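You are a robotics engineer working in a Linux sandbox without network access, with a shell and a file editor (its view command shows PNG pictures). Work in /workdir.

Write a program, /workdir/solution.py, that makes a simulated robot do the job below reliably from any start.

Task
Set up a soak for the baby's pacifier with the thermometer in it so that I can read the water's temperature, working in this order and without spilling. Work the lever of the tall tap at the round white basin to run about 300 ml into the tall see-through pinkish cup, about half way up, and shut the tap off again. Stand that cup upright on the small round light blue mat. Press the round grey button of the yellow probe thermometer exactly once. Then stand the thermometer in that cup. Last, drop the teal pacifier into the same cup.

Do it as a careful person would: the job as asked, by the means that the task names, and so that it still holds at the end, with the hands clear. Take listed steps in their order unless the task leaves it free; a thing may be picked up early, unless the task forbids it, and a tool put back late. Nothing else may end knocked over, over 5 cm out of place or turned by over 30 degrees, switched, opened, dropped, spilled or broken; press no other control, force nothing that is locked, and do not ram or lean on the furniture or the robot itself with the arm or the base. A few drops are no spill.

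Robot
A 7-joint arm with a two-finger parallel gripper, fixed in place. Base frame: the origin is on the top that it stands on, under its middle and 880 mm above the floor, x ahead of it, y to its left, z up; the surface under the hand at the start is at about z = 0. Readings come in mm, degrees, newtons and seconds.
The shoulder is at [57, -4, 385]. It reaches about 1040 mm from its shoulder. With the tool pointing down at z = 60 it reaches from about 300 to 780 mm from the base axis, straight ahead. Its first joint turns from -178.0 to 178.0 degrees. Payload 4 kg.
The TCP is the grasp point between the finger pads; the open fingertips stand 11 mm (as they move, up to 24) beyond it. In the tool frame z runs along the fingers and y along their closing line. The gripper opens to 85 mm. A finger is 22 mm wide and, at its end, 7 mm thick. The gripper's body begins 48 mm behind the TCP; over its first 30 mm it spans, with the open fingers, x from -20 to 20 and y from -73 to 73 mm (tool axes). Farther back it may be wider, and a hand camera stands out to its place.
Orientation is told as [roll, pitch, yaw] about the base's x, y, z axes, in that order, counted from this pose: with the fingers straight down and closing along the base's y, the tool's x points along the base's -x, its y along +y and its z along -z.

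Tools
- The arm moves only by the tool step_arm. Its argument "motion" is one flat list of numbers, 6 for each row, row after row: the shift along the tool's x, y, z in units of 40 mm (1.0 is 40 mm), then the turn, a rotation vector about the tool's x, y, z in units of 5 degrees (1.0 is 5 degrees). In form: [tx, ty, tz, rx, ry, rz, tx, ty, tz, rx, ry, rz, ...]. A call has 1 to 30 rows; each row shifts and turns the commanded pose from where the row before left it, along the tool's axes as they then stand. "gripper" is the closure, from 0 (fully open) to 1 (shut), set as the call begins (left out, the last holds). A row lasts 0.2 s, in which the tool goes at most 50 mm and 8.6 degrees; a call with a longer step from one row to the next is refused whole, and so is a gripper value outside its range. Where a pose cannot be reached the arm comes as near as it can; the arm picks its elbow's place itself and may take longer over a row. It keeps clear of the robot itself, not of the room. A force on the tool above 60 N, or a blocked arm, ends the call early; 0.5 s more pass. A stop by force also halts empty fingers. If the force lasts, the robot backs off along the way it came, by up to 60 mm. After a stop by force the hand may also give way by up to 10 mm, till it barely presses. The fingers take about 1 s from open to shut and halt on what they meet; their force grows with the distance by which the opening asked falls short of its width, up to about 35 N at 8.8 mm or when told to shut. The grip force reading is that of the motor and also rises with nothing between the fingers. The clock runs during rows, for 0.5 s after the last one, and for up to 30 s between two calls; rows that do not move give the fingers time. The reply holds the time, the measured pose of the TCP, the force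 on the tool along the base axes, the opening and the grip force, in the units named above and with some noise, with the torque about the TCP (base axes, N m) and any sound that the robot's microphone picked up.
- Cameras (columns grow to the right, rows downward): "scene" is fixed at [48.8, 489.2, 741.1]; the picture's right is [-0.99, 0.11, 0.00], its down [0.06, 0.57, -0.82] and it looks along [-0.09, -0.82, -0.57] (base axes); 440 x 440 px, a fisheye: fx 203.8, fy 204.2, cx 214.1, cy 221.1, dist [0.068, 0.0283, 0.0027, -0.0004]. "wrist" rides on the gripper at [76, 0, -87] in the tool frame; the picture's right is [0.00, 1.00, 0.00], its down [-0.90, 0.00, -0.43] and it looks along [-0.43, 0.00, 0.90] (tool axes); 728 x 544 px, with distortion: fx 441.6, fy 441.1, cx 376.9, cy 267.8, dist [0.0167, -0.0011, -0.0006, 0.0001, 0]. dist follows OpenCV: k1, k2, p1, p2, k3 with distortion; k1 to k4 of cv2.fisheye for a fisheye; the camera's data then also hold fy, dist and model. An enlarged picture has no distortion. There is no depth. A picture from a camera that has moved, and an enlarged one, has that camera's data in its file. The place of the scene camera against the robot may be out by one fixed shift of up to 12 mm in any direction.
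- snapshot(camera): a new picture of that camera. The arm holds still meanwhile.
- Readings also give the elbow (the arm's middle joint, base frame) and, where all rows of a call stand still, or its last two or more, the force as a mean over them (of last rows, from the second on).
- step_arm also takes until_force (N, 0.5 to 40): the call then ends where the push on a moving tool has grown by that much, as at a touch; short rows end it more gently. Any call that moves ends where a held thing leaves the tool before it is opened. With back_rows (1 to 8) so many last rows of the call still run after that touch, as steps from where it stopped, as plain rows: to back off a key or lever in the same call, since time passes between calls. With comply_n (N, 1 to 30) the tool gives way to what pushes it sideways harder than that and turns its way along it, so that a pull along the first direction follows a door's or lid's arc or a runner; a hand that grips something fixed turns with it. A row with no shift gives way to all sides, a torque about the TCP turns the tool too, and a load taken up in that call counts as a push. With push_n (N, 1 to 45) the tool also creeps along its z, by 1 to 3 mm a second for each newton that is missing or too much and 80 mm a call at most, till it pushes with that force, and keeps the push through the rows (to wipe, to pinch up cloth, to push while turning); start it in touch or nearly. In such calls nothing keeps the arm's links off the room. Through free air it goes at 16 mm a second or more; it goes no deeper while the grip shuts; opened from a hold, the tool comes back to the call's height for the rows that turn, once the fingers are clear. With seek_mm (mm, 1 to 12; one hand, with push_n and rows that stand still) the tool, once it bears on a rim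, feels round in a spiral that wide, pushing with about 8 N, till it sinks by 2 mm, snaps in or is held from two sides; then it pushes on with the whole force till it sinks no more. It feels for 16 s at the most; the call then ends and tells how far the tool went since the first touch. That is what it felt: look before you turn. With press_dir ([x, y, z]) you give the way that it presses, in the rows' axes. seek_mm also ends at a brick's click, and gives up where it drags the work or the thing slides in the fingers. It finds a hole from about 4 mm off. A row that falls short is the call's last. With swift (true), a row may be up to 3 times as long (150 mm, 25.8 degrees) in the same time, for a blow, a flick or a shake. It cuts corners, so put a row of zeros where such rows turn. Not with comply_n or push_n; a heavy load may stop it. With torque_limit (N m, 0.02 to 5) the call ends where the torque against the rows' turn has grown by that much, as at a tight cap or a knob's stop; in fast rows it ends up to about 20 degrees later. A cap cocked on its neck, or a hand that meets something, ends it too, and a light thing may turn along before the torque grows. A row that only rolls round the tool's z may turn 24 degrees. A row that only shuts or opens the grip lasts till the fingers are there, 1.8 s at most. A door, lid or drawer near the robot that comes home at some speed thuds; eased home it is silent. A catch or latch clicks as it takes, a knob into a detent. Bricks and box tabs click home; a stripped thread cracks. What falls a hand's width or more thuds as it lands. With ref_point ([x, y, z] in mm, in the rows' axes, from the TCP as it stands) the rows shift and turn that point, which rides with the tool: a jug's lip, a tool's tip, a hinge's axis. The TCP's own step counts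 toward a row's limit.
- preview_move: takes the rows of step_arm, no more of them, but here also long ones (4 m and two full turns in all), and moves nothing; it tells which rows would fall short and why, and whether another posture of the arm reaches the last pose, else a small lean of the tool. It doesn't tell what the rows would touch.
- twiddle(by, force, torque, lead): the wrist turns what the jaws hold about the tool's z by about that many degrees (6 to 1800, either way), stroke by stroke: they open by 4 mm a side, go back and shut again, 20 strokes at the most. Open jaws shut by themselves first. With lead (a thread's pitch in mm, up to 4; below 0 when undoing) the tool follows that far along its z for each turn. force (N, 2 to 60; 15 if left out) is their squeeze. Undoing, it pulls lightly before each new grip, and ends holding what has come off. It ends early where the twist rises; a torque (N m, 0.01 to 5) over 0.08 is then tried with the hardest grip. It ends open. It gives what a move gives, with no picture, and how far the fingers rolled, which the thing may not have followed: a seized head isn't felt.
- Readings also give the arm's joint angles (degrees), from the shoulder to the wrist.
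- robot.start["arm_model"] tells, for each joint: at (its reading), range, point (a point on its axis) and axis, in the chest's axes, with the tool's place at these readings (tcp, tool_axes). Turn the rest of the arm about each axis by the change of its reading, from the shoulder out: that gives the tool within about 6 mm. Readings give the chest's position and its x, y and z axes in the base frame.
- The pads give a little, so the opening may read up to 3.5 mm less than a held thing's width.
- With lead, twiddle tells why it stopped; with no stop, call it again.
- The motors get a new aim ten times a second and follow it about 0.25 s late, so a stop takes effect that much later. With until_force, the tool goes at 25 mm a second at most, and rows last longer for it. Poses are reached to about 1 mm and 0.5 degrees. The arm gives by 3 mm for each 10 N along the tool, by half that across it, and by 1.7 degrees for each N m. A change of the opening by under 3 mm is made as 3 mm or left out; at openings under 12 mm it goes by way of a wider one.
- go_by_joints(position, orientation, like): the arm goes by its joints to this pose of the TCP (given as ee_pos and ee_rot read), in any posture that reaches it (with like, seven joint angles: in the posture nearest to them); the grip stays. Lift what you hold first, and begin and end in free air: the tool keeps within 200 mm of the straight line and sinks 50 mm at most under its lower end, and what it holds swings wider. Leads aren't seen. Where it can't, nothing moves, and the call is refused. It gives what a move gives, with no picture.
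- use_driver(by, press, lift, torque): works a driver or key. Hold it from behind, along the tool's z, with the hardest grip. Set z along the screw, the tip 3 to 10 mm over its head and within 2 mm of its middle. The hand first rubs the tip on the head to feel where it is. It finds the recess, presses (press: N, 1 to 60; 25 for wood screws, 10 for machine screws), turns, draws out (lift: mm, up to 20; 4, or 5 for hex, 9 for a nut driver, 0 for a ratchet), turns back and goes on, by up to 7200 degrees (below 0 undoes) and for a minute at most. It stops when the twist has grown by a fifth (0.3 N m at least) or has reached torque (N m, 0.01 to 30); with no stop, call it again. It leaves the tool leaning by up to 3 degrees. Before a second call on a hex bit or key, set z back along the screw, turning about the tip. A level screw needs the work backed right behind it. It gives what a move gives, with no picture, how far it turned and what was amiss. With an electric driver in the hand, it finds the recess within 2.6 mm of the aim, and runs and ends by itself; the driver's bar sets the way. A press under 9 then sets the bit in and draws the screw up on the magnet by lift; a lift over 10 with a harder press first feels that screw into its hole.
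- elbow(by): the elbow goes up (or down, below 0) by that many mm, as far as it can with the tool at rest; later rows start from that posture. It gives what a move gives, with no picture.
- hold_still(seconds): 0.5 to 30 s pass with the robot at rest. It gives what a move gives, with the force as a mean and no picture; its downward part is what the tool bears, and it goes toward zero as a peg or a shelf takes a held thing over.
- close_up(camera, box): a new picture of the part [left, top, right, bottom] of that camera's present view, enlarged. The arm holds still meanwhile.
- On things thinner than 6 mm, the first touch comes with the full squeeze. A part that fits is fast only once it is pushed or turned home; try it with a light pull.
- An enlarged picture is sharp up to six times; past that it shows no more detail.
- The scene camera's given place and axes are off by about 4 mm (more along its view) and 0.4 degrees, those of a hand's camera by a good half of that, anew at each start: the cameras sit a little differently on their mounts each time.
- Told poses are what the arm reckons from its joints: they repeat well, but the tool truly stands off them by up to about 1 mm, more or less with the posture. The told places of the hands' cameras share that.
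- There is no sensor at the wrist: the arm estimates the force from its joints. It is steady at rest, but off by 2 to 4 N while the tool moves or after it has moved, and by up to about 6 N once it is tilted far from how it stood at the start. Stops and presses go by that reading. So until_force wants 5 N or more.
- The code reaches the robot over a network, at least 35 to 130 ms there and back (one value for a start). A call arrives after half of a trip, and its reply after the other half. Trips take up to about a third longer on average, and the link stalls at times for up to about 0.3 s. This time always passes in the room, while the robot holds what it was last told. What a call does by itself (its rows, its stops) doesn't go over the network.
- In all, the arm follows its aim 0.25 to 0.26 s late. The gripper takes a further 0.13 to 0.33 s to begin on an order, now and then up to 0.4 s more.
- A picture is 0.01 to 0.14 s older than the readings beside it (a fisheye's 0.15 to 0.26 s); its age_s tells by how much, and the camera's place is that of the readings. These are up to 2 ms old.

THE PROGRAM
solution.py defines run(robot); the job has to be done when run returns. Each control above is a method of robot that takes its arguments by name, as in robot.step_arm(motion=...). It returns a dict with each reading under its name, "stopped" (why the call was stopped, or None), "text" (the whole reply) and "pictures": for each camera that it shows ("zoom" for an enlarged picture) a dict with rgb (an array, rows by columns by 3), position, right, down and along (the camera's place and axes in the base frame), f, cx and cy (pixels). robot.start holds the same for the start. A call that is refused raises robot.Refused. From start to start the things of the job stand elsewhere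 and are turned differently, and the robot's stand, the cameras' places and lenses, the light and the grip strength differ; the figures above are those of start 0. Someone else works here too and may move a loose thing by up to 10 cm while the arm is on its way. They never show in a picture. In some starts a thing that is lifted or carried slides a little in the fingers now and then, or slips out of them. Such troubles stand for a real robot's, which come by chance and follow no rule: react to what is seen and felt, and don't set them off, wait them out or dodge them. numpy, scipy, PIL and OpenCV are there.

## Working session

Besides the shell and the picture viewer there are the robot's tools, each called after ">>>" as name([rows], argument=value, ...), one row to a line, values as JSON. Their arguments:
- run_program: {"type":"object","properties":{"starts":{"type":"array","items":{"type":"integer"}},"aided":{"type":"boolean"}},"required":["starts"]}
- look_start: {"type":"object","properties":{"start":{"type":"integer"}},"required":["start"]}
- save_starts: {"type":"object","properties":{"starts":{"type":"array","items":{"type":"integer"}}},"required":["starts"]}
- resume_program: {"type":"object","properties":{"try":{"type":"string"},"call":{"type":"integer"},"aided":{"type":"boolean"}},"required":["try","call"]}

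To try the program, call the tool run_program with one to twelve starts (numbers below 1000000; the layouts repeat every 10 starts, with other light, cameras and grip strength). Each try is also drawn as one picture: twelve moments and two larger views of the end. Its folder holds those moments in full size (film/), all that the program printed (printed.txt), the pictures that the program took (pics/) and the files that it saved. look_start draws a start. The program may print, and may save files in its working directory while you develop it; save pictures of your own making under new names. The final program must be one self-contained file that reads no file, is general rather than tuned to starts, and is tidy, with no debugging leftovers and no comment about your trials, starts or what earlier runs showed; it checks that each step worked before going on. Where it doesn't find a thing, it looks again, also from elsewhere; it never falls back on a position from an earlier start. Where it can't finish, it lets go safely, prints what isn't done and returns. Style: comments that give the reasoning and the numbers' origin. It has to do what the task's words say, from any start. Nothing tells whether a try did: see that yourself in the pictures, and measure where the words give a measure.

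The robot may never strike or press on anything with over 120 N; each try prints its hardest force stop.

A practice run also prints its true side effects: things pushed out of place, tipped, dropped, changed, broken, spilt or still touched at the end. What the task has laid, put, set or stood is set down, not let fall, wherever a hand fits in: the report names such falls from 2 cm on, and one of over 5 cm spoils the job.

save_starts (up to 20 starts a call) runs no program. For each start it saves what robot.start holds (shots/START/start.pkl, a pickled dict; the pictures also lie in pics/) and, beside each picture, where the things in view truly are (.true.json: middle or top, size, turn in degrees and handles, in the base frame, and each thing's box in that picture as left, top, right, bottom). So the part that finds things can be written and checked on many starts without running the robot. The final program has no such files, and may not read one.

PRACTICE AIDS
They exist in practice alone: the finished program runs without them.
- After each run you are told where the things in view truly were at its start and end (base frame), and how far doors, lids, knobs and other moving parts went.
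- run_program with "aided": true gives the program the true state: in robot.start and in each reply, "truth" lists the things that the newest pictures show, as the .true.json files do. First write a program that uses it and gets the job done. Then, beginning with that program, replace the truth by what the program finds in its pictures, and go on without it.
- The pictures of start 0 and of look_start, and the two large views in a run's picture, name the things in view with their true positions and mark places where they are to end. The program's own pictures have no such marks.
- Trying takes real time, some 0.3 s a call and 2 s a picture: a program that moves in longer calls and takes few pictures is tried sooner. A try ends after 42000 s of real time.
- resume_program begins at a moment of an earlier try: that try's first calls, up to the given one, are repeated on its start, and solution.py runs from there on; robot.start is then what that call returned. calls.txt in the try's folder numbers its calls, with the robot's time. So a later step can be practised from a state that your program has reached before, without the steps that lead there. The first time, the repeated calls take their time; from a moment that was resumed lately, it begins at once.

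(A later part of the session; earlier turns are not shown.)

```bash
cd /workdir; ls; wc -l src/*; cat src/a_base.py
```

```text
dev
m_scene0.png
m_scene1.png
m_wrist0.png
m_wrist1.png
pics
runs
shots
solution.py
src
start0
t1.py
  163 src/a_base.py
  371 src/b_arm.py
  113 src/c_view.py
  297 src/d_find.py
  129 src/e_grips.py
  456 src/f_job.py
 1529 total
"""Fill the cup at the tap, stand it on the mat, and put the thermometer and the pacifier in.

Everything is found with the wrist camera, by laying the known outline of a thing over the
picture. Free moves are checked against a model of the arm and of what was seen on the counter.
Lengths are in mm and angles in degrees, in the robot's base frame unless said otherwise.
"""
import itertools
from collections import namedtuple

import cv2
import numpy as np
from scipy import ndimage
from scipy.spatial import cKDTree
from scipy.spatial.transform import Rotation

UP = np.array([0.0, 0.0, 1.0])
TOOL_DOWN = np.diag([-1.0, 1.0, -1.0])   # the pose from which roll, pitch and yaw are counted
CAMERA_AT = np.array([76.0, 0.0, -87.0])  # wrist camera in the tool frame, from the data sheet
CAMERA_DIP = 25.5                         # it looks this far in toward the fingers
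FULL_OPENING = 85.0

# Shapes of the things, as measured in wrist pictures.
CUP_HEIGHT, CUP_FOOT_R, CUP_RIM_R = 135.0, 36.0, 49.5
CUP_WALL, CUP_FLOOR = 1.5, 3.0
MAT_R, MAT_HEIGHT = 46.0, 4.0
BULB_R, BULB_HEIGHT = 8.5, 26.0  # the pacifier's teat, when it lies on its shield
# The thermometer in its own frame: from its middle, x toward the tip and z out of the display.
BODY_ENDS, BODY_HALF_WIDTH, TIP = (-85.0, -5.0), 14.0, np.array([85.0, 0.0, 0.0])
BUTTON, BUTTON_R, DISPLAY = np.array([-73.0, 0.0, 11.0]), 6.0, np.array([-31.0, 0.0, 8.0])
GRIP_AT = -70.0  # held near its end, it reaches the cup's floor with the fingers above the rim
BASIN_R, BASIN_HEIGHT, BASIN_FLOOR = 190.0, 119.0, 12.0
DRAIN_R, DRAIN_HEIGHT = 20.0, 10.0
BASIN_PROFILE = [(0, 8), (105, 8), (150, 40), (178, 85), (187, 116)]  # radius, height

# The tap in the basin's frame: origin under the drain, x along the wall (away from the lever's
# side), y away from the wall. Each tube is a centre line and a radius.
SPOUT = np.array([0.0, -70.0, 330.0])
TAP_TUBES = [
    ([(0, -250, 20), (0, -250, 158)], 20.0),
    ([(0, -250, 170), (0, -250, 345)], 10.5),
    ([(0, -228, 379), (0, -175, 401.5)], 10.5),
    ([(0, -145, 401.5), (0, -92, 379)], 10.5),
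    ([(0, -70, 355), (0, -70, 332)], 10.5),
]
# The lever is a pin that stands on its pivot when shut, and opens by tipping toward y.
LEVER_PIVOT, LEVER_PIN, LEVER_R = np.array([-35.0, -250.0, 135.0]), np.array([-6.5, 0.0, 89.0]), 6.0
WALL_Y = -385.0  # the front of the plugs in the wall
SHELVES = ((-np.inf, -np.inf, 455.0), (-335.0, -222.0, np.inf))  # opposite corners, basin's frame
ROBOT_FOOT = ((-np.inf, -215.0, -np.inf), (125.0, 215.0, 100.0))  # the same, in the base frame


class Failed(Exception):
    """A step of the job has gone wrong."""


class NoWay(Failed):
    """No move to where the arm should go is both in reach and clear."""


# ---------------------------------------------------------------- geometry

def heading(azimuth):
    """Level unit vector(s) at an azimuth."""
    a = np.radians(azimuth)
    return np.stack([np.cos(a), np.sin(a), np.zeros_like(a)], axis=-1)


def azimuth_of(v):
    return float(np.degrees(np.arctan2(v[1], v[0])))


def turn(axis, angle):
    return Rotation.from_rotvec(np.asarray(axis, float) * angle, degrees=True).as_matrix()


def tool_axes(azimuth, tilt, lean=0.0):
    """Tool pointing `tilt` from straight down toward `azimuth`, the camera on that side.

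    `lean` then rolls it about the level line toward the azimuth.
    """
    ahead, t = heading(azimuth), np.radians(tilt)
    z = np.sin(t) * ahead - np.cos(t) * UP
    x = np.cos(t) * ahead + np.sin(t) * UP
    return turn(ahead, lean) @ np.column_stack([x, np.cross(z, x), z])


def camera_pose(target, azimuth, slant, distance):
    """Tool pose whose camera looks at `target` toward `azimuth`, `slant` from straight down.

    The target shows 8 degrees above the picture's middle, as the fingers fill its lower part.
    """
    axes = tool_axes(azimuth, slant + CAMERA_DIP - 8)
    eye = target - distance * tool_axes(azimuth, slant)[:, 2]
    return eye - axes @ CAMERA_AT, axes


def at_height(p, z):
    return np.array([p[0], p[1], z], float)


def level_distance(a, b):
    return np.linalg.norm((np.asarray(a) - np.asarray(b))[..., :2], axis=-1)


def box_distance(points, box):
    return np.linalg.norm(points - np.clip(points, *box), axis=-1)


def polyline(corners, step):
    """Points about `step` apart along straight pieces."""
    corners = np.asarray(corners, float)
    return np.vstack([np.linspace(a, b, int(np.linalg.norm(b - a) / step) + 2)
                      for a, b in zip(corners, corners[1:])])


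def lathe(profile, step=7.0):
    """Points on the surface that a (radius, height) profile sweeps about the z axis."""
    return np.vstack([r * heading(np.linspace(0, 360, int(2 * np.pi * r / step) + 1,
                                              endpoint=False)) + z * UP
                      for r, z in polyline(profile, step)])


def cup_radius(height):
    return CUP_FOOT_R + (CUP_RIM_R - CUP_FOOT_R) * height / CUP_HEIGHT


def water_volume(level):
    """Millilitres in the cup when the water stands `level` above its foot (a cone's frustum)."""
    r0, r1 = cup_radius(CUP_FLOOR) - CUP_WALL, cup_radius(level) - CUP_WALL
    return np.pi * (level - CUP_FLOOR) * (r0 * r0 + r0 * r1 + r1 * r1) / 3000.0


class Basin:
    """The basin's frame: where its drain is and which way the counter runs."""

    def __init__(self, x, y, azimuth):
        self.origin, self.azimuth = np.array([x, y, 0.0]), float(azimuth)
        self.axes = turn(UP, azimuth)

    def to_base(self, p):
        return np.asarray(p, float) @ self.axes.T + self.origin

    def from_base(self, p):
        return (np.asarray(p, float) - self.origin) @ self.axes


def finger_reach(opening):
    """How far the fingertips stand beyond the TCP: 11 mm open and 24 mm shut, along an arc."""
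    return 24.0 - 13.0 * (opening / FULL_OPENING) ** 2.5


def hand_spheres(opening):
    """Spheres (x, y, z, radius; tool frame) that cover fingers, knuckles, body and cameras."""
    tip, half = finger_reach(opening), opening / 2
    knuckle = 42.0 + 10.0 * opening / FULL_OPENING  # the hand is 127 wide shut and 146 open
    one_side = [(x, half + 5, tip - back, 7) for x in (-5, 5) for back in (6, 18, 31)]
    one_side += [(0, half + 12, tip - 46, 15), (0, (half + 12 + knuckle) / 2, tip - 58, 19),
                 (0, knuckle, -66, 22), (0, 22, -68, 22), (55, 28, -160, 25)]
    middle = [(0, 0, -105, 40), (0, 0, -140, 44), (78, 0, -98, 25), (50, 0, -115, 15),
              (60, 0, -160, 25)]
    one_side = np.array(one_side, float)
    return np.vstack([one_side, one_side * [1, -1, 1, 1], middle])
```

```bash
cd /workdir; cat src/b_arm.py
```

```text
# ---------------------------------------------------------------- the arm and its surroundings

NO_LOAD = np.zeros((0, 4))
STRETCH = 733.0  # from shoulder to wrist with the elbow straight


def tightness(gaps):
    """The cost of passing close to something: what was seen may be a few mm off."""
    return np.maximum(25 - gaps, 0) ** 2 / 10


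class Kinematics:
    """The arm's model, for many postures (rows of seven joint angles) at once."""

    def __init__(self, start):
        model, chest = start["arm_model"], np.array(start["chest axes"]).T
        origin = np.array(start["chest position"])
        self.home = np.array(model["at"])
        self.low, self.high = np.array(model["range"]).T
        self.points = np.array(model["point"]) @ chest.T + origin
        self.axes = np.array(model["axis"]) @ chest.T
        self.axes /= np.linalg.norm(self.axes, axis=1, keepdims=True)
        self.tcp = chest @ model["tcp"] + origin
        self.tool = Rotation.from_matrix(chest @ np.array(model["tool_axes"]).T).as_matrix()

    def forward(self, q):
        """TCP, tool axes, and a point and direction of each joint's axis."""
        angles = np.radians(q - self.home)
        rot, shift = np.tile(np.eye(3), (len(q), 1, 1)), np.zeros((len(q), 3))
        points, axes = [], []
        for point, axis, angle in zip(self.points, self.axes, angles.T):
            points.append(rot @ point + shift)
            axes.append(rot @ axis)
            rot = rot @ Rotation.from_rotvec(np.outer(angle, axis)).as_matrix()
            shift = points[-1] - rot @ point
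        return rot @ self.tcp + shift, rot @ self.tool, np.stack(points, 1), np.stack(axes, 1)

    def solve(self, q, position, axes, steps, tidy=0.0):
        """Move postures to a pose by the least joint motion, which is also what step_arm does.

        `tidy` draws the spare freedom toward an elbow on top and a wrist in mid range.
        Returns the postures and whether each arrived, 2 degrees inside the joints' ranges.
        """
        arm = 300.0  # weighs a shift against a turn
        for step in range(steps + 1):
            tcp, tool, points, joints = self.forward(q)
            twist = Rotation.from_matrix(axes @ tool.transpose(0, 2, 1)).as_rotvec()
            error = np.hstack([(position - tcp) / arm, twist])
            if step == steps:
                return q, np.linalg.norm(error, axis=1) < 0.006
            moves = np.concatenate([np.cross(joints, tcp[:, None] - points) / arm, joints], 2)
            inverse = moves @ np.linalg.inv(moves.transpose(0, 2, 1) @ moves + 1e-3 * np.eye(6))
            change = np.degrees(inverse @ error[..., None])[..., 0]
            if step < steps - 6:
                pull = -tidy * (q * [0, 0, 1, 0, 0.3, 0, 0.3])[..., None]
                change += (pull - inverse @ (moves.transpose(0, 2, 1) @ pull))[..., 0]
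            change /= np.maximum(1, np.abs(change).max(axis=1, keepdims=True) / 20)
            q = np.clip(q + change, self.low + 2, self.high - 2)

    def spheres(self, q, hand):
        """Centres (postures x spheres x 3) and radii that cover the hand and the arm's links."""
        tcp, tool, points, _ = self.forward(q)
        centres = [tcp[:, None] + hand[:, :3] @ tool.transpose(0, 2, 1)]
        radii = [hand[:, 3]]
        for inner, outer, count, radius in ((5, 6, 5, 48), (3, 5, 7, 52), (2, 3, 4, 56)):
            share = np.linspace(0, 0.85, count)[:, None]
            centres.append(points[:, [inner]] * (1 - share) + points[:, [outer]] * share)
            radii.append(np.full(count, radius))
        return np.concatenate(centres, 1), np.concatenate(radii)


class Room:
    """What the arm has to keep clear of: the counter, the wall, and named clouds of points."""

    FAR = 60.0  # gaps wider than this all count the same

    def __init__(self):
        self.basin, self.clouds = None, {}
        self.edges = np.zeros((0, 3))  # what stereo has shown of the things on the counter
        self.floor = 260.0             # till then, the hand stays above any bottle or toothbrush

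    def set(self, name, points):
        self.clouds[name] = cKDTree(points)

    def forget(self, name):
        self.clouds.pop(name, None)

    def set_basin(self, basin):
        self.basin = basin
        self.set("basin", basin.to_base(lathe(BASIN_PROFILE)))
        line = polyline([p for corners, _ in TAP_TUBES for p in corners], 6.0)
        radius = np.where(line[:, 2] < 170, 20.0, 11.0)[:, None]
        self.set("tap", basin.to_base(np.vstack(
            [line + radius * d for d in np.vstack([np.eye(3), -np.eye(3)])])))
        self.set("lever", basin.to_base(polyline([LEVER_PIVOT, LEVER_PIVOT + LEVER_PIN], 6)))

    def add_edges(self, points):
        """Take in edge points, without those of the basin, tap and wall, whose shape is known."""
        local = self.basin.from_base(points)
        new = ((level_distance(local, [0, 0, 0]) > BASIN_R + 12) & (local[:, 1] > WALL_Y + 20)
               & (level_distance(local, LEVER_PIVOT + [25, 0, 0]) > 50))
        self.keep_edges(np.vstack([self.edges, points[new]]))

    def set_thing(self, name, points):
        """One of the job's things is kept track of by name, so its edges are not clutter."""
        self.set(name, points)
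        own = ((cKDTree(points[:, :2]).query(self.edges[:, :2])[0] < 14)
               & (self.edges[:, 2] < 1.3 * points[:, 2].max()))
        self.keep_edges(self.edges[~own])

    def keep_edges(self, points):
        """Keep the highest edge in each 5 mm square, and count all under it as solid."""
        points = points[np.argsort(-points[:, 2])]
        self.edges = points[np.unique(np.round(points[:, :2] / 5), axis=0, return_index=True)[1]]
        solid = np.vstack([self.edges - depth * UP for depth in range(0, 280, 8)])
        self.set("clutter", solid[solid[:, 2] > 0])

    def gaps(self, centres, radii, ignore=()):
        """The narrowest gap between the spheres and anything else, for each posture."""
        gap = centres[..., 2] - (-np.inf if "counter" in ignore else self.floor)
        if self.basin is not None:
            local = self.basin.from_base(centres)
            gap = np.minimum(gap, np.minimum(local[..., 1] - WALL_Y, box_distance(local, SHELVES)))
        for name, tree in self.clouds.items():
            if name not in ignore:
                reach = self.FAR + radii.max()
                gap = np.minimum(gap, tree.query(centres, distance_upper_bound=reach)[0])
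        return np.minimum((gap - radii).min(axis=1), self.FAR)


class Arm:
    """Moves the arm, and keeps its newest readings."""

    def __init__(self, robot, room):
        self.robot, self.room = robot, room
        self.model = Kinematics(robot.start)
        self.random = np.random.default_rng(0)
        self.load = NO_LOAD  # spheres round what the hand holds, in the tool frame
        self.entry = None  # the pose in free air at which the last swing ended
        self.camera_shift = np.zeros(3)
        self.take(robot.start)

    def take(self, reply):
        self.reply = reply
        self.position = np.array(reply["ee_pos"], float)
        self.axes = Rotation.from_euler("xyz", reply["ee_rot"], degrees=True).as_matrix() @ TOOL_DOWN
        self.joints = np.array(reply["joint angles"], float)
        self.opening = reply["width"]
        return reply

    def look(self):
        return View(self.robot.snapshot(camera="wrist")["pictures"]["wrist"], self)

    def grip(self, opening):
        self.take(self.robot.step_arm(motion=[0.0] * 12, gripper=1 - opening / FULL_OPENING))

    def follow(self, poses, start=None, **options):
        """One row for each pose, counted from `start` or from here. Returns why it stopped, or None."""
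        rows, (p, axes) = [], start or (self.position, self.axes)
        for next_p, next_axes in poses:
            rows.append([*axes.T @ (next_p - p) / 40,
                         *Rotation.from_matrix(axes.T @ next_axes).as_rotvec(degrees=True) / 5])
            p, axes = next_p, next_axes
        for first in range(0, len(rows), 30):
            reply = self.take(self.robot.step_arm(motion=np.ravel(rows[first:first + 30]).tolist(), **options))
            if reply["stopped"]:
                return reply["stopped"]
        return None

    def line_to(self, position, axes, speed, smooth=True):
        """Poses 0.2 s apart on a straight line, by default starting and ending gently."""
        twist = Rotation.from_matrix(axes @ self.axes.T).as_rotvec()
        # A degree of turn counts as 6 mm, so that both limits of a row are met at about 240 mm/s.
        length = max(np.linalg.norm(position - self.position), 6 * np.degrees(np.linalg.norm(twist)))
        count = int(length * (np.pi / 2 if smooth else 1) / (0.2 * speed)) + 1
        shares = np.arange(1, count + 1) / count
        shares = (1 - np.cos(np.pi * shares)) / 2 if smooth else shares
        return [(self.position + s * (position - self.position),
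                 Rotation.from_rotvec(s * twist).as_matrix() @ self.axes) for s in shares]

    def move(self, position, axes=None, speed=200.0):
        """A straight move that has to arrive."""
        stopped = self.follow(self.line_to(position, self.axes if axes is None else axes, speed))
        if stopped or np.linalg.norm(self.position - position) > 12:
            raise Failed(f"the arm did not get to {np.round(position)} ({stopped or 'out of reach'})")

    def feel(self, position, axes=None, speed=25.0, force=6.0):
        """A slow straight move that ends at a touch. Returns whether it touched."""
        poses = self.line_to(position, self.axes if axes is None else axes, speed, smooth=False)
        return self.follow(poses, until_force=force) is not None

    def hand(self, opening=None, load=None):
        return np.vstack([hand_spheres(self.opening if opening is None else opening),
                          self.load if load is None else load])

    def gaps(self, q, ignore=(), **hand):
        hand = self.hand(**hand)
        centres, radii = self.model.spheres(q, hand)
        # The robot's foot and its column, 55 mm round the first joint, are in the hand's way only.
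        near = centres[:, :len(hand)]
        column = box_distance(near, (at_height(self.model.points[0], 0), self.model.points[1] * UP
                                     + at_height(self.model.points[0], 0))) - 55
        own = (np.minimum(column, box_distance(near, ROBOT_FOOT)) - hand[:, 3]).min(axis=1)
        return np.minimum(own, self.room.gaps(centres, radii, ignore))

    def trace(self, q, ways):
        """Postures along straight moves through each way's poses, and which ways can be done."""
        postures, done = [q], np.ones(len(q), bool)
        for leg in range(len(ways[0])):
            p0, axes0 = self.model.forward(q)[:2]
            p1, axes1 = (np.array([way[leg][k] for way in ways]) for k in (0, 1))
            twist = Rotation.from_matrix(axes1 @ axes0.transpose(0, 2, 1)).as_rotvec()
            count = int(max(np.linalg.norm(p1 - p0, axis=1).max() / 25, np.abs(twist).max() / 0.1)) + 1
            for s in np.arange(1, count + 1) / count:
                axes = Rotation.from_rotvec(s * twist).as_matrix() @ axes0
                q, arrived = self.model.solve(q, p0 + s * (p1 - p0), axes, 5)
                postures.append(q)
                done &= arrived
        return np.stack(postures, 1), done

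    def shortlist(self, ways, costs, ignore=(), **hand):
        """Numbers of the most promising ways, judged quickly by hand and forearm and the arm's length."""
        hand, model = self.hand(**hand), self.model
        p, axes = (np.array([[pose[k] for pose in way] for way in ways]) for k in (0, 1))
        wrist = p + axes @ model.tool.T @ (model.points[5] - model.tcp)
        inward = model.points[1] - wrist
        forearm = wrist[:, :, None] + inward[:, :, None] * np.array([[0], [0.1], [0.2]])
        centres = np.concatenate([p[:, :, None] + hand[:, :3] @ np.swapaxes(axes, -1, -2), forearm], axis=2)
        radii = np.tile(np.r_[hand[:, 3], 48, 48, 48], p.shape[1])
        gaps = self.room.gaps(centres.reshape(len(ways), -1, 3), radii, ignore)
        stretch = np.linalg.norm(inward, axis=2).max(axis=1)
        cost = np.array(costs) + tightness(gaps) + np.maximum(stretch - STRETCH + 15, 0)
        return [i for i in np.argsort(cost) if gaps[i] > 0 and stretch[i] < STRETCH + 5][:50]

    def postures_for(self, ways, numbers):
        """Distinct postures at the first poses of the ways with these numbers, and each one's number."""
        # Seeds: elbow on top with the wrist rolled to either side, and the present posture.
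        wrists = ((0, 30, 0), (0, 30, 120), (0, 30, -120), (80, -30, 60), (-80, -30, -60))
        seeds = np.array([[[azimuth_of(ways[i][0][0]), 45, 0, 95, *wrist] for wrist in wrists] + [self.joints]
                          for i in numbers]).reshape(-1, 7)
        index = np.repeat(numbers, len(wrists) + 1)
        p, axes = (np.array([ways[i][0][k] for i in index]) for k in (0, 1))
        q, arrived = self.model.solve(seeds, p, axes, 40, tidy=0.2)
        # The elbow stays on top and ahead, away from the shelves and from the camera's pole.
        arrived &= (q[:, 1] > -3) & (np.abs(q[:, 2]) < 45)
        _, distinct = np.unique(np.c_[index, np.round(q / 15)][arrived], axis=0, return_index=True)
        return q[arrived][distinct], index[arrived][distinct]

    def rank(self, q, index, ways, costs, gap=3.0, **check):
        """Of postures and their ways (lists of poses), those in reach and clear, the best first."""
        if len(q):
            postures, done = self.trace(q, [ways[i] for i in index])
            postures, index = postures[done], index[done]
        if not len(index):
            return []
        gaps = self.gaps(postures.reshape(-1, 7), **check).reshape(len(index), -1).min(axis=1)
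        spare = np.minimum(postures - self.model.low, self.model.high - postures).min(axis=(1, 2))
        # A point of cost stands for about 10 degrees of joint travel. An untwisted arm is
        # preferred, as it leaves room for the straight moves that follow.
        cost = (np.array(costs)[index] + tightness(gaps) + np.maximum(12 - spare, 0)
                + np.abs(postures[:, 0] - self.joints).max(axis=1) / 10
                + np.abs(postures[:, 0, [2, 4]]).sum(axis=1) / 15)
        return [(index[i], postures[i, 0]) for i in np.argsort(cost) if gaps[i] >= gap]

    def route(self, goal):
        """Postures that lead to `goal` by clear straight lines in joint space, or None."""
        ends = np.array([self.joints, goal])
        end_points, end_gaps = self.model.forward(ends)[0], self.gaps(ends)

        def clear(q):
            # The gap may be as narrow as it is at either end, but has to widen from there to 30.
            away = np.linalg.norm(self.model.forward(q)[0][:, None] - end_points, axis=2)
            return self.gaps(q) >= np.minimum((end_gaps - 4 + away / 10).min(axis=1), 30)

        def leg_clear(a, b):  # steps of 2 degrees are 25 mm at the hand
            return clear(np.linspace(a, b, int(np.abs(b - a).max() / 2) + 2)).all()

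        if leg_clear(*ends):
            return [goal]
        for spread in (10, 20, 35):
            share = self.random.uniform(0.1, 0.9, (60, 1))
            vias = self.joints + share * (goal - self.joints) + self.random.normal(0, spread, (60, 7))
            vias[:, 1] -= spread  # a more upright upper arm lifts the hand
            vias = np.clip(vias, self.model.low + 5, self.model.high - 5)
            vias = vias[clear(vias) & (vias[:, 1] > -3)]
            for via in sorted(vias, key=lambda via: np.linalg.norm(via - ends, axis=1).sum()):
                if leg_clear(self.joints, via) and leg_clear(via, goal):
                    return [via, goal]
        return None

    def swing(self, goal):
        """Go to a posture along the straight line in joint space."""
        start = self.joints
        tcp, axes = self.model.forward(np.linspace(start, goal, 9))[:2]
        # go_by_joints refuses arcs that sink 50 mm or bulge 200 mm: those go in two halves.
        bulge = np.linalg.norm(tcp - np.linspace(tcp[0], tcp[-1], 9), axis=1).max()
        if bulge > 150 or tcp[:, 2].min() < min(tcp[0, 2], tcp[-1, 2]) - 35:
            self.swing((start + goal) / 2)
            return self.swing(goal)
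        angles = Rotation.from_matrix(axes[-1] @ TOOL_DOWN).as_euler("xyz", degrees=True)
        reply = self.take(self.robot.go_by_joints(
            position=tcp[-1].tolist(), orientation=angles.tolist(), like=goal.tolist()))
        if reply["stopped"]:
            raise Failed(f"the arm was stopped on its way ({reply['stopped']})")

    def free_air_near(self, q, **check):
        """A posture with room to swing in, one straight and clear move from `q`: upward and maybe aside."""
        if self.gaps(q[None])[0] >= 20:
            return q
        p, axes = (part[0] for part in self.model.forward(q[None])[:2])
        sideways = np.vstack([np.zeros(3)] + [d * heading(np.arange(0, 360, 45)) for d in (25, 60, 120)])
        offsets = np.vstack([sideways + height * UP for height in (50, 100, 150)])
        postures, done = self.trace(np.tile(q, (len(offsets), 1)), [[(p + o, axes)] for o in offsets])
        gaps = self.gaps(postures.reshape(-1, 7), **check).reshape(len(offsets), -1).min(axis=1)
        cost = tightness(gaps) + tightness(self.gaps(postures[:, -1]) - 8) + np.linalg.norm(offsets, axis=1) / 50
        cost[~done | (gaps < 3)] = np.inf
        return postures[np.argmin(cost), -1] if np.isfinite(cost.min()) else q

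    def reach(self, ways, costs, purpose, gap=3.0, **check):
        """Go to the first pose of the best way that can be got to, and return that way's number."""
        numbers = self.shortlist(ways, costs, **check)
        ranked = self.rank(*self.postures_for(ways, numbers), ways, costs, gap, **check) if numbers else []
        for number, posture in ranked[:8]:
            route = self.route(self.free_air_near(posture, **check))
            if route is None:
                continue
            try:
                for goal in route:
                    self.swing(goal)
            except self.robot.Refused:
                continue
            self.entry = self.position, self.axes
            if abs(check.get("opening", self.opening) - self.opening) > 3 and not len(self.load):
                self.grip(check["opening"])
            if np.linalg.norm(self.position - ways[number][0][0]) > 3:
                self.move(*ways[number][0], speed=120)
            return number
        raise NoWay(f"the arm has no clear way to {purpose}")

    def choose(self, ways, costs, purpose, **check):
        """The best way that straight moves can follow from here. These keep a held cup upright."""
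        ranked = self.rank(np.tile(self.joints, (len(ways), 1)), np.arange(len(ways)), ways, costs, **check)
        if not ranked:
            raise NoWay(f"the arm has no clear way to {purpose}")
        return ways[ranked[0][0]]

    def aim(self, target, distance, slant=10.0, azimuth=None, offsets=((0, 0, 0),)):
        """Point the camera at `target`, about as asked. Returns the poses for the offsets."""
        azimuth = azimuth_of(target) if azimuth is None else azimuth
        changes = list(itertools.product((0, -20, 20, -45, 45), (0, 12, -12, 25, -25, -36),
                                         (0, 60, 130)))
        poses = [camera_pose(target, azimuth + a, slant + s, distance + d) for a, s, d in changes]
        ways = [[(p + offset, axes) for offset in offsets] for p, axes in poses]
        costs = [abs(a) / 4 + abs(s) / 1.5 + d / 6 for a, s, d in changes]
        opening = self.opening if len(self.load) else FULL_OPENING  # open fingers hide the least
        return ways[self.reach(ways, costs, f"look at {np.round(target)}", gap=20, opening=opening)]

    def look_at(self, target, distance, slant=10.0, azimuth=None):
        self.aim(target, distance, slant, azimuth)
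        return self.look()

    def scan(self, target, distance):
        """Five pictures of a part of the counter, from which the room learns what stands there."""
        offsets = [np.zeros(3)] + [45 * heading(a) for a in (0, 90, 180, 270)]
        views = []
        for position, axes in self.aim(target, distance, offsets=offsets):
            self.move(position, axes)
            views.append(self.look())
        self.room.add_edges(edge_points([views[i] for i in (0, 1, 3, 2, 4)]))
        return views
```

```bash
cd /workdir; cat src/f_job.py
```

```text
# ---------------------------------------------------------------- the job

# For each loose thing: its finder, the score that counts as found (other things in this room score
# less), its shape, the distance and slant of a close look, and the openings that show it is held.
Thing = namedtuple("Thing", "find enough points distance slant widths")
THINGS = {
    "cup": Thing(find_cup, 0.45, CUP_POINTS, 360, 25, (3, 15)),
    "mat": Thing(find_mat, 0.42, lathe([(0, 0), (MAT_R, 0)]), 330, 15, None),
    "thermometer": Thing(find_thermometer, 0.53, THERMOMETER_POINTS, 280, 5, (23, 33)),
    "pacifier": Thing(find_pacifier, 0.5, PACIFIER_POINTS, 300, 10, (5, 22)),
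}
# Middles of pictures (basin's frame) that together cover the counter between the basin and the robot.
COUNTER_PARTS = [(-270, -120, 0), (-200, 200, 0), (-500, 110, 0)]
MORE_PARTS = [(-170, -220, 0), (-600, 220, 0), (-380, -200, 0), (-60, 120, 0), (-620, -20, 0), (-330, 60, 0)]

WANTED_ML, CLOSE_ENOUGH_ML = 300.0, 22.0
TAP_ANGLE, USUAL_FLOW = 12.0, 18.0  # a gentle stream, and about how many ml a second that gives
TAP_RAMP = 1.3                      # seconds' worth of water that runs while opening and shutting


class Job:
    def __init__(self, robot):
        self.robot, self.room = robot, Room()
        self.arm = Arm(robot, self.room)
        self.seen = {}         # name: the newest Sighting
        self.view = None       # the picture of the newest Sighting
        self.holding = None    # the name of what is in the hand, and the way by which it was taken
        self.way_out = []      # poses that lead back into free air
        self.lever = None      # the shut lever, as last seen
        self.tap_open = False  # until a picture has shown the lever shut again
        self.pressed = False

    # ------------------------------------------------------------ looking

    def survey(self):
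        """Find the basin from high up, then learn what stands on the counter."""
        arm, room = self.arm, self.room
        views = [View(self.robot.start["pictures"]["wrist"], arm)]
        ahead = azimuth_of(arm.position - arm.model.points[1])
        for side in (0, -50, 50, -100, 100):
            try:  # upper arm upright and hand straight down: the highest view there is
                arm.swing(np.array([ahead + side, -3, 0, 85, 0, 83, np.copysign(160, arm.joints[6])]))
            except self.robot.Refused:
                continue
            views.append(arm.look())
            drain = find_drain(views[-1])
            if drain.score < 0.65:
                continue
            views.append(arm.look_at(drain.place + 200 * UP, 560, 38))
            arm.camera_shift = camera_shift(views, arm)[0]
            view = arm.look()
            drain = find_drain(view)
            basin, score = find_basin(view, drain.place)
            if drain.score > 0.65 and score > 0.5:
                break
        else:
            raise Failed("the basin and its tap were not found")
        room.set_basin(basin)
        beside = arm.look_at(basin.to_base([0, -160, 240]), 450, 50, basin.azimuth - 50)
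        room.set_basin(fit_basin([view, beside], [*basin.origin[:2], basin.azimuth], [5, 5, 1.5])[0])
        for part in COUNTER_PARTS:
            views = arm.scan(room.basin.to_base(part), 540)
            for name in THINGS:
                if not any(self.spot(name, view) for view in views[:3]) and name in self.seen:
                    self.note(name, self.seen[name])
        room.floor = 0.0

    def in_basin(self, place):
        return level_distance(place, self.room.basin.origin) < BASIN_R - CUP_RIM_R

    def note(self, name, sighting):
        if name == "cup":
            on_mat = "mat" in self.seen and level_distance(sighting.place, self.seen["mat"].place) < 30
            ground = BASIN_FLOOR if self.in_basin(sighting.place) else MAT_HEIGHT * on_mat
            sighting = sighting._replace(place=at_height(sighting.place, ground))
        self.seen[name] = sighting
        self.room.set_thing(name, sighting.place + THINGS[name].points @ turn(UP, sighting.angle).T)

    def spot(self, name, view, near=None):
        """The thing as this picture shows it, or None."""
        sighting = THINGS[name].find(view, near)
        if sighting.score < THINGS[name].enough or np.linalg.norm(sighting.place) > 1050:
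            return None
        self.view = view
        self.note(name, sighting)
        return self.seen[name]

    def look_closely(self, name):
        """Look where the thing last was; if it does not show, from either side and farther off."""
        thing, last = THINGS[name], self.seen[name].place
        middle = last + thing.points[:, 2].mean() * UP
        # In the basin the tap is in the way from above, and the water's level shows best aslant.
        slant = 45 if self.in_basin(last) else thing.slant
        for side, farther in ((0, 0), (50, 90), (-50, 90)):
            try:
                view = self.arm.look_at(middle, thing.distance + farther, slant, azimuth_of(last) + side)
            except NoWay:
                continue
            if self.spot(name, view, last):
                return self.seen[name]
        return None

    def locate(self, name):
        """Where the thing is now. Someone may have moved it, so the whole counter is searched if need be."""
        if name in self.seen and self.look_closely(name):
            return self.seen[name]
        for side, part in itertools.product((0, -40), COUNTER_PARTS + MORE_PARTS):
            middle = self.room.basin.to_base(part)
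            try:
                view = self.arm.look_at(middle, 480, 5, azimuth_of(middle) + side)
            except NoWay:
                continue
            if self.spot(name, view) and self.look_closely(name):
                return self.seen[name]
        raise Failed(f"the {name} was not found")

    def look_into_cup(self, foot, azimuth=None):
        """Two pictures from well apart, which together tell what is inside the cup."""
        return [self.arm.look_at(foot + 100 * UP, 300, slant, azimuth) for slant in (45, 0)]

    def thermometer_in_cup(self, foot):
        """Points of the yellow body where it stands in the cup, or None if it does not."""
        body = coloured_points(self.look_into_cup(foot), lambda view: view.yellow > 0.35, foot, (80, 185))
        if len(body) < 100:  # the body alone would fill about 500
            return None
        self.room.set("thermometer", body)
        return body

    # ------------------------------------------------------------ taking and letting go

    def come_over(self, name, ways_to, opening):
        """Bring the open hand just before a thing. Returns that pose and the next, fitted to a look from there."""
        arm = self.arm
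        for _ in range(4):
            first = self.locate(name)
            ways, costs = ways_to(first)
            chosen = arm.reach(ways, costs, f"the {name}", opening=opening, ignore=(name, "counter"))
            self.way_out = [arm.entry]
            second = self.spot(name, arm.look(), first.place)
            if second:
                way = ways_to(second)[0][chosen]
                if np.linalg.norm(way[0][0] - ways[chosen][0][0]) < 8:  # else its clearance is in doubt
                    arm.move(*way[0])
                    self.way_out = [way[0], arm.entry]
                    return way
            self.back_out()
        raise Failed(f"the {name} was never where it had just been seen")

    def back_out(self, speed=150.0):
        while self.way_out:
            pose = self.way_out.pop(0)
            if np.linalg.norm(pose[0] - self.arm.position) > 5:
                self.arm.move(*pose, speed=speed)

    def has_hold(self, name):
        low, high = THINGS[name].widths
        return low < self.arm.opening < high

    def take(self, name, ways_to, opening):
        """Close the hand on a thing. Returns the thing's place and axes in the tool frame."""
        arm = self.arm
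        way = self.come_over(name, ways_to, opening)
        if arm.feel(*way[-1], force=8) and np.linalg.norm(arm.position - way[-1][0]) > 4:
            raise Failed(f"the fingers met something on their way to the {name}")
        arm.grip(0)
        if not self.has_hold(name):
            width = arm.opening
            arm.grip(opening)
            raise Failed(f"the fingers closed to {width:.0f} mm, so not on the {name}")
        self.holding = name, way, opening
        thing = self.seen[name]
        held = arm.axes.T @ (thing.place - arm.position), arm.axes.T @ turn(UP, thing.angle)
        points = held[0] + THINGS[name].points @ held[1].T
        points = points[np.unique(np.round(points / 22), axis=0, return_index=True)[1]]
        arm.load = np.c_[points, np.full(len(points), 8.0)]
        self.room.forget(name)
        return held

    def check_hold(self):
        if not self.has_hold(self.holding[0]):
            raise Failed(f"the {self.holding[0]} has slipped out of the fingers")

    def release(self, way_out):
        self.arm.grip(self.holding[2])
        self.holding, self.arm.load, self.way_out = None, NO_LOAD, way_out
        self.back_out()

    def set_down(self, pose):
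        """Lower what is held till it bears. If that is early, a second touch has to confirm it."""
        arm = self.arm
        for _ in range(4):
            height = arm.position[2]
            touched = arm.feel(*lifted(pose, -10), speed=15, force=6)
            self.check_hold()
            if touched and (arm.position[2] < pose[0][2] + 3 or height - arm.position[2] < 2):
                return
            if not touched:
                break
        raise Failed(f"the {self.holding[0]} did not come to stand where it should")

    def recover(self):
        """After a failure: put back what is still held, get into free air, and see that the tap is shut."""
        arm = self.arm
        if self.holding:
            name, way, _ = self.holding
            arm.grip(0)
            if self.has_hold(name):
                self.back_out()
                if name == "cup":
                    self.carry_cup(self.seen["cup"].place)
                else:
                    arm.reach([way], [0], f"put the {name} back", gap=-20, load=NO_LOAD)
                    arm.move(*way[-2])
                    arm.feel(*way[-1])
                    self.release(way[-2::-1])
            self.holding, arm.load = None, NO_LOAD
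            self.note(name, self.seen[name])
        self.back_out()
        self.make_sure_tap_is_shut()

    # ------------------------------------------------------------ the cup

    def carry_cup(self, goal, watch_mat=False):
        """Carry the held cup, upright, and stand it with its foot at `goal`."""
        arm, door = self.arm, self.room.basin.to_base(BASIN_DOOR)
        held = cup_grip(np.zeros(3), 0)
        start = arm.position - arm.axes @ held[1].T @ held[0]
        far = level_distance(start, goal) > 60
        ways, costs = [], []
        for (azimuth, cost), extra in itertools.product(about_radial(goal), (0, 50, 100) if far else (0,)):
            ends = [door if self.in_basin(end) else at_height(end, CARRY_HEIGHT + extra) for end in (start, goal)]
            # Seen from behind and from the right, the mat is hidden neither by cup nor by fingers.
            lookout = [ends[1] - 70 * heading(azimuth) - 110 * heading(azimuth + 90)] * watch_mat
            leave = (arm.position + ends[0] - start, arm.axes)
            way = [leave] + [cup_grip(foot, azimuth) for foot in lookout + ends[1:]] if far else []
            ways.append(way + [cup_grip(goal + 25 * UP, azimuth)])
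            costs.append(cost + extra / 10)
        way = arm.choose(ways, costs, "carry the cup")
        for leg, pose in enumerate(way):
            arm.move(*pose, speed=130)
            self.check_hold()
            if far and watch_mat and leg == 1:
                mat = self.spot("mat", arm.look(), goal)
                if mat and level_distance(mat.place, goal) > 4:
                    return self.carry_cup(mat.place)
        self.set_down(lifted(way[-1], -25))
        self.note("cup", Sighting(goal, 1.0))
        self.release([lifted(way[-1], 50)])

    def move_cup(self, goal, watch_mat=False):
        self.take("cup", ways_to_cup, 38)
        self.way_out = [lifted((self.arm.position, self.arm.axes), 25)]
        self.back_out(speed=60)
        self.check_hold()
        self.carry_cup(goal, watch_mat)

    def cup_under_spout(self):
        """See that the cup stands where the stream falls, well clear of its wall."""
        goal = at_height(self.room.basin.to_base(SPOUT), BASIN_FLOOR)
        for _ in range(4):
            if "cup" in self.seen and not self.in_basin(self.seen["cup"].place):
                self.move_cup(goal)
            elif level_distance(self.locate("cup").place, goal) < 10:
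                return self.seen["cup"].place
            else:
                self.move_cup(goal)
        raise Failed("the cup does not stay under the spout")

    def cup_on_mat(self):
        """See that the cup's whole foot is on the mat, which is 10 mm wider all round."""
        for _ in range(4):
            mat = self.locate("mat").place
            if level_distance(self.seen["cup"].place, mat) < 30:
                cup = self.spot("cup", self.view, mat) or self.locate("cup")
                if level_distance(cup.place, mat) < 8:
                    return cup.place
            self.move_cup(mat, watch_mat=True)
        raise Failed("the cup does not stay on the mat")

    # ------------------------------------------------------------ the tap

    def see_lever(self):
        """Whether a picture from here shows the lever shut. Its angle reads true to about 2 degrees."""
        lever = find_lever(self.arm.look(), self.room.basin)
        if lever.score < 0.5 or lever.angle > 3.5:
            return False
        self.lever, self.tap_open = lever, False
        return True

    def work_lever(self, seconds):
        """Take the lever, hold it open for some seconds (if any), and press it shut."""
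        arm, basin = self.arm, self.room.basin
        ways, costs = ways_to_lever(self.lever or Sighting(basin.to_base(LEVER_PIVOT), 0.0), basin)
        chosen = arm.reach(ways, costs, "the lever", opening=42, ignore=("lever",))
        self.way_out = [arm.entry]
        if self.tap_open:
            arm.grip(70)  # wide enough to catch a lever that was left open
        elif not self.see_lever():
            raise Failed("the lever was not seen shut")
        before, grip = ways_to_lever(self.lever, basin)[0][chosen]
        arm.move(*before)
        self.way_out = [before]
        if arm.feel(*grip, force=10):
            raise Failed("the fingers met something on their way to the lever")
        self.tap_open, angle = True, TAP_ANGLE if seconds else 0.0
        arm.grip(6)

        def poses(first, last, rows):
            return lever_poses(grip, self.lever.place, basin, np.linspace(first, last, rows + 1))

        try:
            if not 8 < arm.opening < 16:
                raise Failed(f"the fingers closed to {arm.opening:.0f} mm, so not on the lever")
            if seconds and not arm.follow(poses(0, angle, 3)[1:], start=grip):
                arm.take(self.robot.hold_still(seconds=max(seconds - TAP_RAMP, 0.5)))
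        finally:
            # Aiming 2.5 degrees past upright takes up the give of the arm and the pads.
            shutting = poses(angle, -2.5, 4)
            arm.follow(shutting[1:], start=shutting[0])
            arm.grip(42)
        self.back_out()
        self.see_lever()

    def make_sure_tap_is_shut(self):
        for _ in range(2):
            if self.tap_open:
                self.work_lever(0)
        if self.tap_open:
            raise Failed("the tap may not be shut")

    def water_in_cup(self):
        level, score = water_level(self.view, self.seen["cup"].place)
        return water_volume(level) if score > 0.4 else 0.0

    def fill_cup(self):
        """The hand cannot watch the cup from the lever, so the water is run in timed parts and measured."""
        self.cup_under_spout()
        volume, flow = self.water_in_cup(), None
        for _ in range(6):
            missing = WANTED_ML - volume
            if missing < CLOSE_ENOUGH_ML:
                print(f"The cup holds about {volume:.0f} ml.")
                return
            # Till the flow has been measured, go for half, so that twice the usual flow does no harm.
            seconds = np.clip(missing / flow if flow else missing / 2 / USUAL_FLOW, TAP_RAMP + 0.5, 25)
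            self.work_lever(float(seconds))
            self.make_sure_tap_is_shut()
            self.cup_under_spout()
            before, volume = volume, self.water_in_cup()
            if volume < before + 10:
                raise Failed("no water was seen to have run into the cup")
            flow = (volume - before) / seconds
        raise Failed(f"the cup holds only about {volume:.0f} ml")

    # ------------------------------------------------------------ thermometer and pacifier

    def press_button(self):
        """Press till it clicks or lights up, harder each time it does neither, and never again after that."""
        arm = self.arm
        for force in (10, 20, 35):
            if self.pressed:
                break
            above, touch = self.come_over("thermometer", ways_to_button, 52)[-2:]
            was_lit = display_is_lit(self.view, self.seen["thermometer"])
            arm.grip(0)
            arm.move(*lifted(touch, 8), speed=80)
            # Rows of 1 mm through the button's 2 mm of travel and the arm's give, then up in the same call.
            depth = int(4 + 0.3 * force)
            heights = list(range(7, -depth - 1, -1)) + [-depth + 6 * k for k in (1, 2, 3, 4)]
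            arm.follow([lifted(touch, height) for height in heights], until_force=force, back_rows=4)
            self.pressed = any(line.startswith("heard") and "click" in line
                               for line in arm.reply["text"].splitlines())
            arm.move(*above)
            arm.grip(52)
            view = arm.look()
            thermometer = self.spot("thermometer", view) or self.seen["thermometer"]
            self.pressed |= bool(display_is_lit(view, thermometer) != was_lit)
            self.back_out()
        if not self.pressed:
            raise Failed("the button neither clicked nor lit the display")

    def stand_thermometer(self):
        arm = self.arm
        held = self.take("thermometer", ways_to_thermometer, 52)
        first, first_pose = arm.look(), (arm.position + arm.axes @ held[0], arm.axes @ held[1])
        self.back_out()
        self.check_hold()
        foot = self.locate("cup").place

        def as_held_now(held):  # it may have slid in the fingers since
            self.check_hold()
            (middle, axes), score = fit_held_thermometer(
                first, first_pose, arm.look(), (arm.position + arm.axes @ held[0], arm.axes @ held[1]))
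            if score < 0.5:
                raise Failed("the thermometer sits askew in the fingers")
            return arm.axes.T @ (middle - arm.position), arm.axes.T @ axes

        held = as_held_now(held)
        chosen = arm.reach(*ways_into_cup(foot, held), "the cup", opening=52, load=NO_LOAD)
        for leg in range(3):
            held = as_held_now(held)
            way = ways_into_cup(foot, held)[0][chosen]
            self.way_out = way[:leg][::-1]
            touched = arm.feel(*way[leg], force=7)
            if touched and np.linalg.norm(arm.position - way[2][0]) > 12:
                raise Failed("the thermometer met something on its way into the cup")
        self.check_hold()
        self.room.set("thermometer", arm.position + (held[0] + THERMOMETER_POINTS @ held[1].T) @ arm.axes.T)
        self.release([way[3], lifted(way[3], 40)])
        if self.thermometer_in_cup(foot) is None:
            raise Failed("the thermometer is not seen standing in the cup")

    def drop_pacifier(self):
        arm = self.arm
        # The fingertips stay above the shield, unless a miss suggests that it lies on its side.
        lowest = 3.0 if self.missed_pacifier else 13.0
        self.missed_pacifier = not self.missed_pacifier
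        held = self.take("pacifier", lambda pacifier: ways_to_pacifier(pacifier, lowest), 32)
        self.way_out.insert(0, lifted((arm.position, arm.axes), 8))
        self.back_out()
        self.check_hold()
        foot = self.locate("cup").place
        body = self.thermometer_in_cup(foot)
        if body is None:
            raise Failed("the thermometer is no longer seen in the cup")
        away = azimuth_of(foot - body.mean(axis=0))
        ways, costs = ways_to_drop(foot, away, held)
        above, drop = ways[arm.reach(ways, costs, "the cup", opening=32, load=NO_LOAD)]
        self.way_out = [above]
        arm.feel(*drop, force=7)
        self.check_hold()
        self.release([above])
        self.look_into_cup(foot, away + 90)


def run(robot):
    job = Job(robot)
    job.missed_pacifier = False
    steps = [("look over the counter", job.survey),
             ("run 300 ml into the cup", job.fill_cup),
             ("stand the cup on the mat", job.cup_on_mat),
             ("press the thermometer's button", job.press_button),
             ("stand the thermometer in the cup", job.stand_thermometer),
             ("drop the pacifier into the cup", job.drop_pacifier)]
    troubles = 0
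    while steps and troubles < 4:
        try:
            if troubles:
                job.recover()
            steps[0][1]()
            steps, troubles = steps[1:], 0
        except (Failed, robot.Refused) as trouble:
            print(f"Trying to {steps[0][0]}: {trouble}.")
            troubles += 1
    print("Not done: " + "; ".join(what for what, _ in steps) + "." if steps else "All done.")
```

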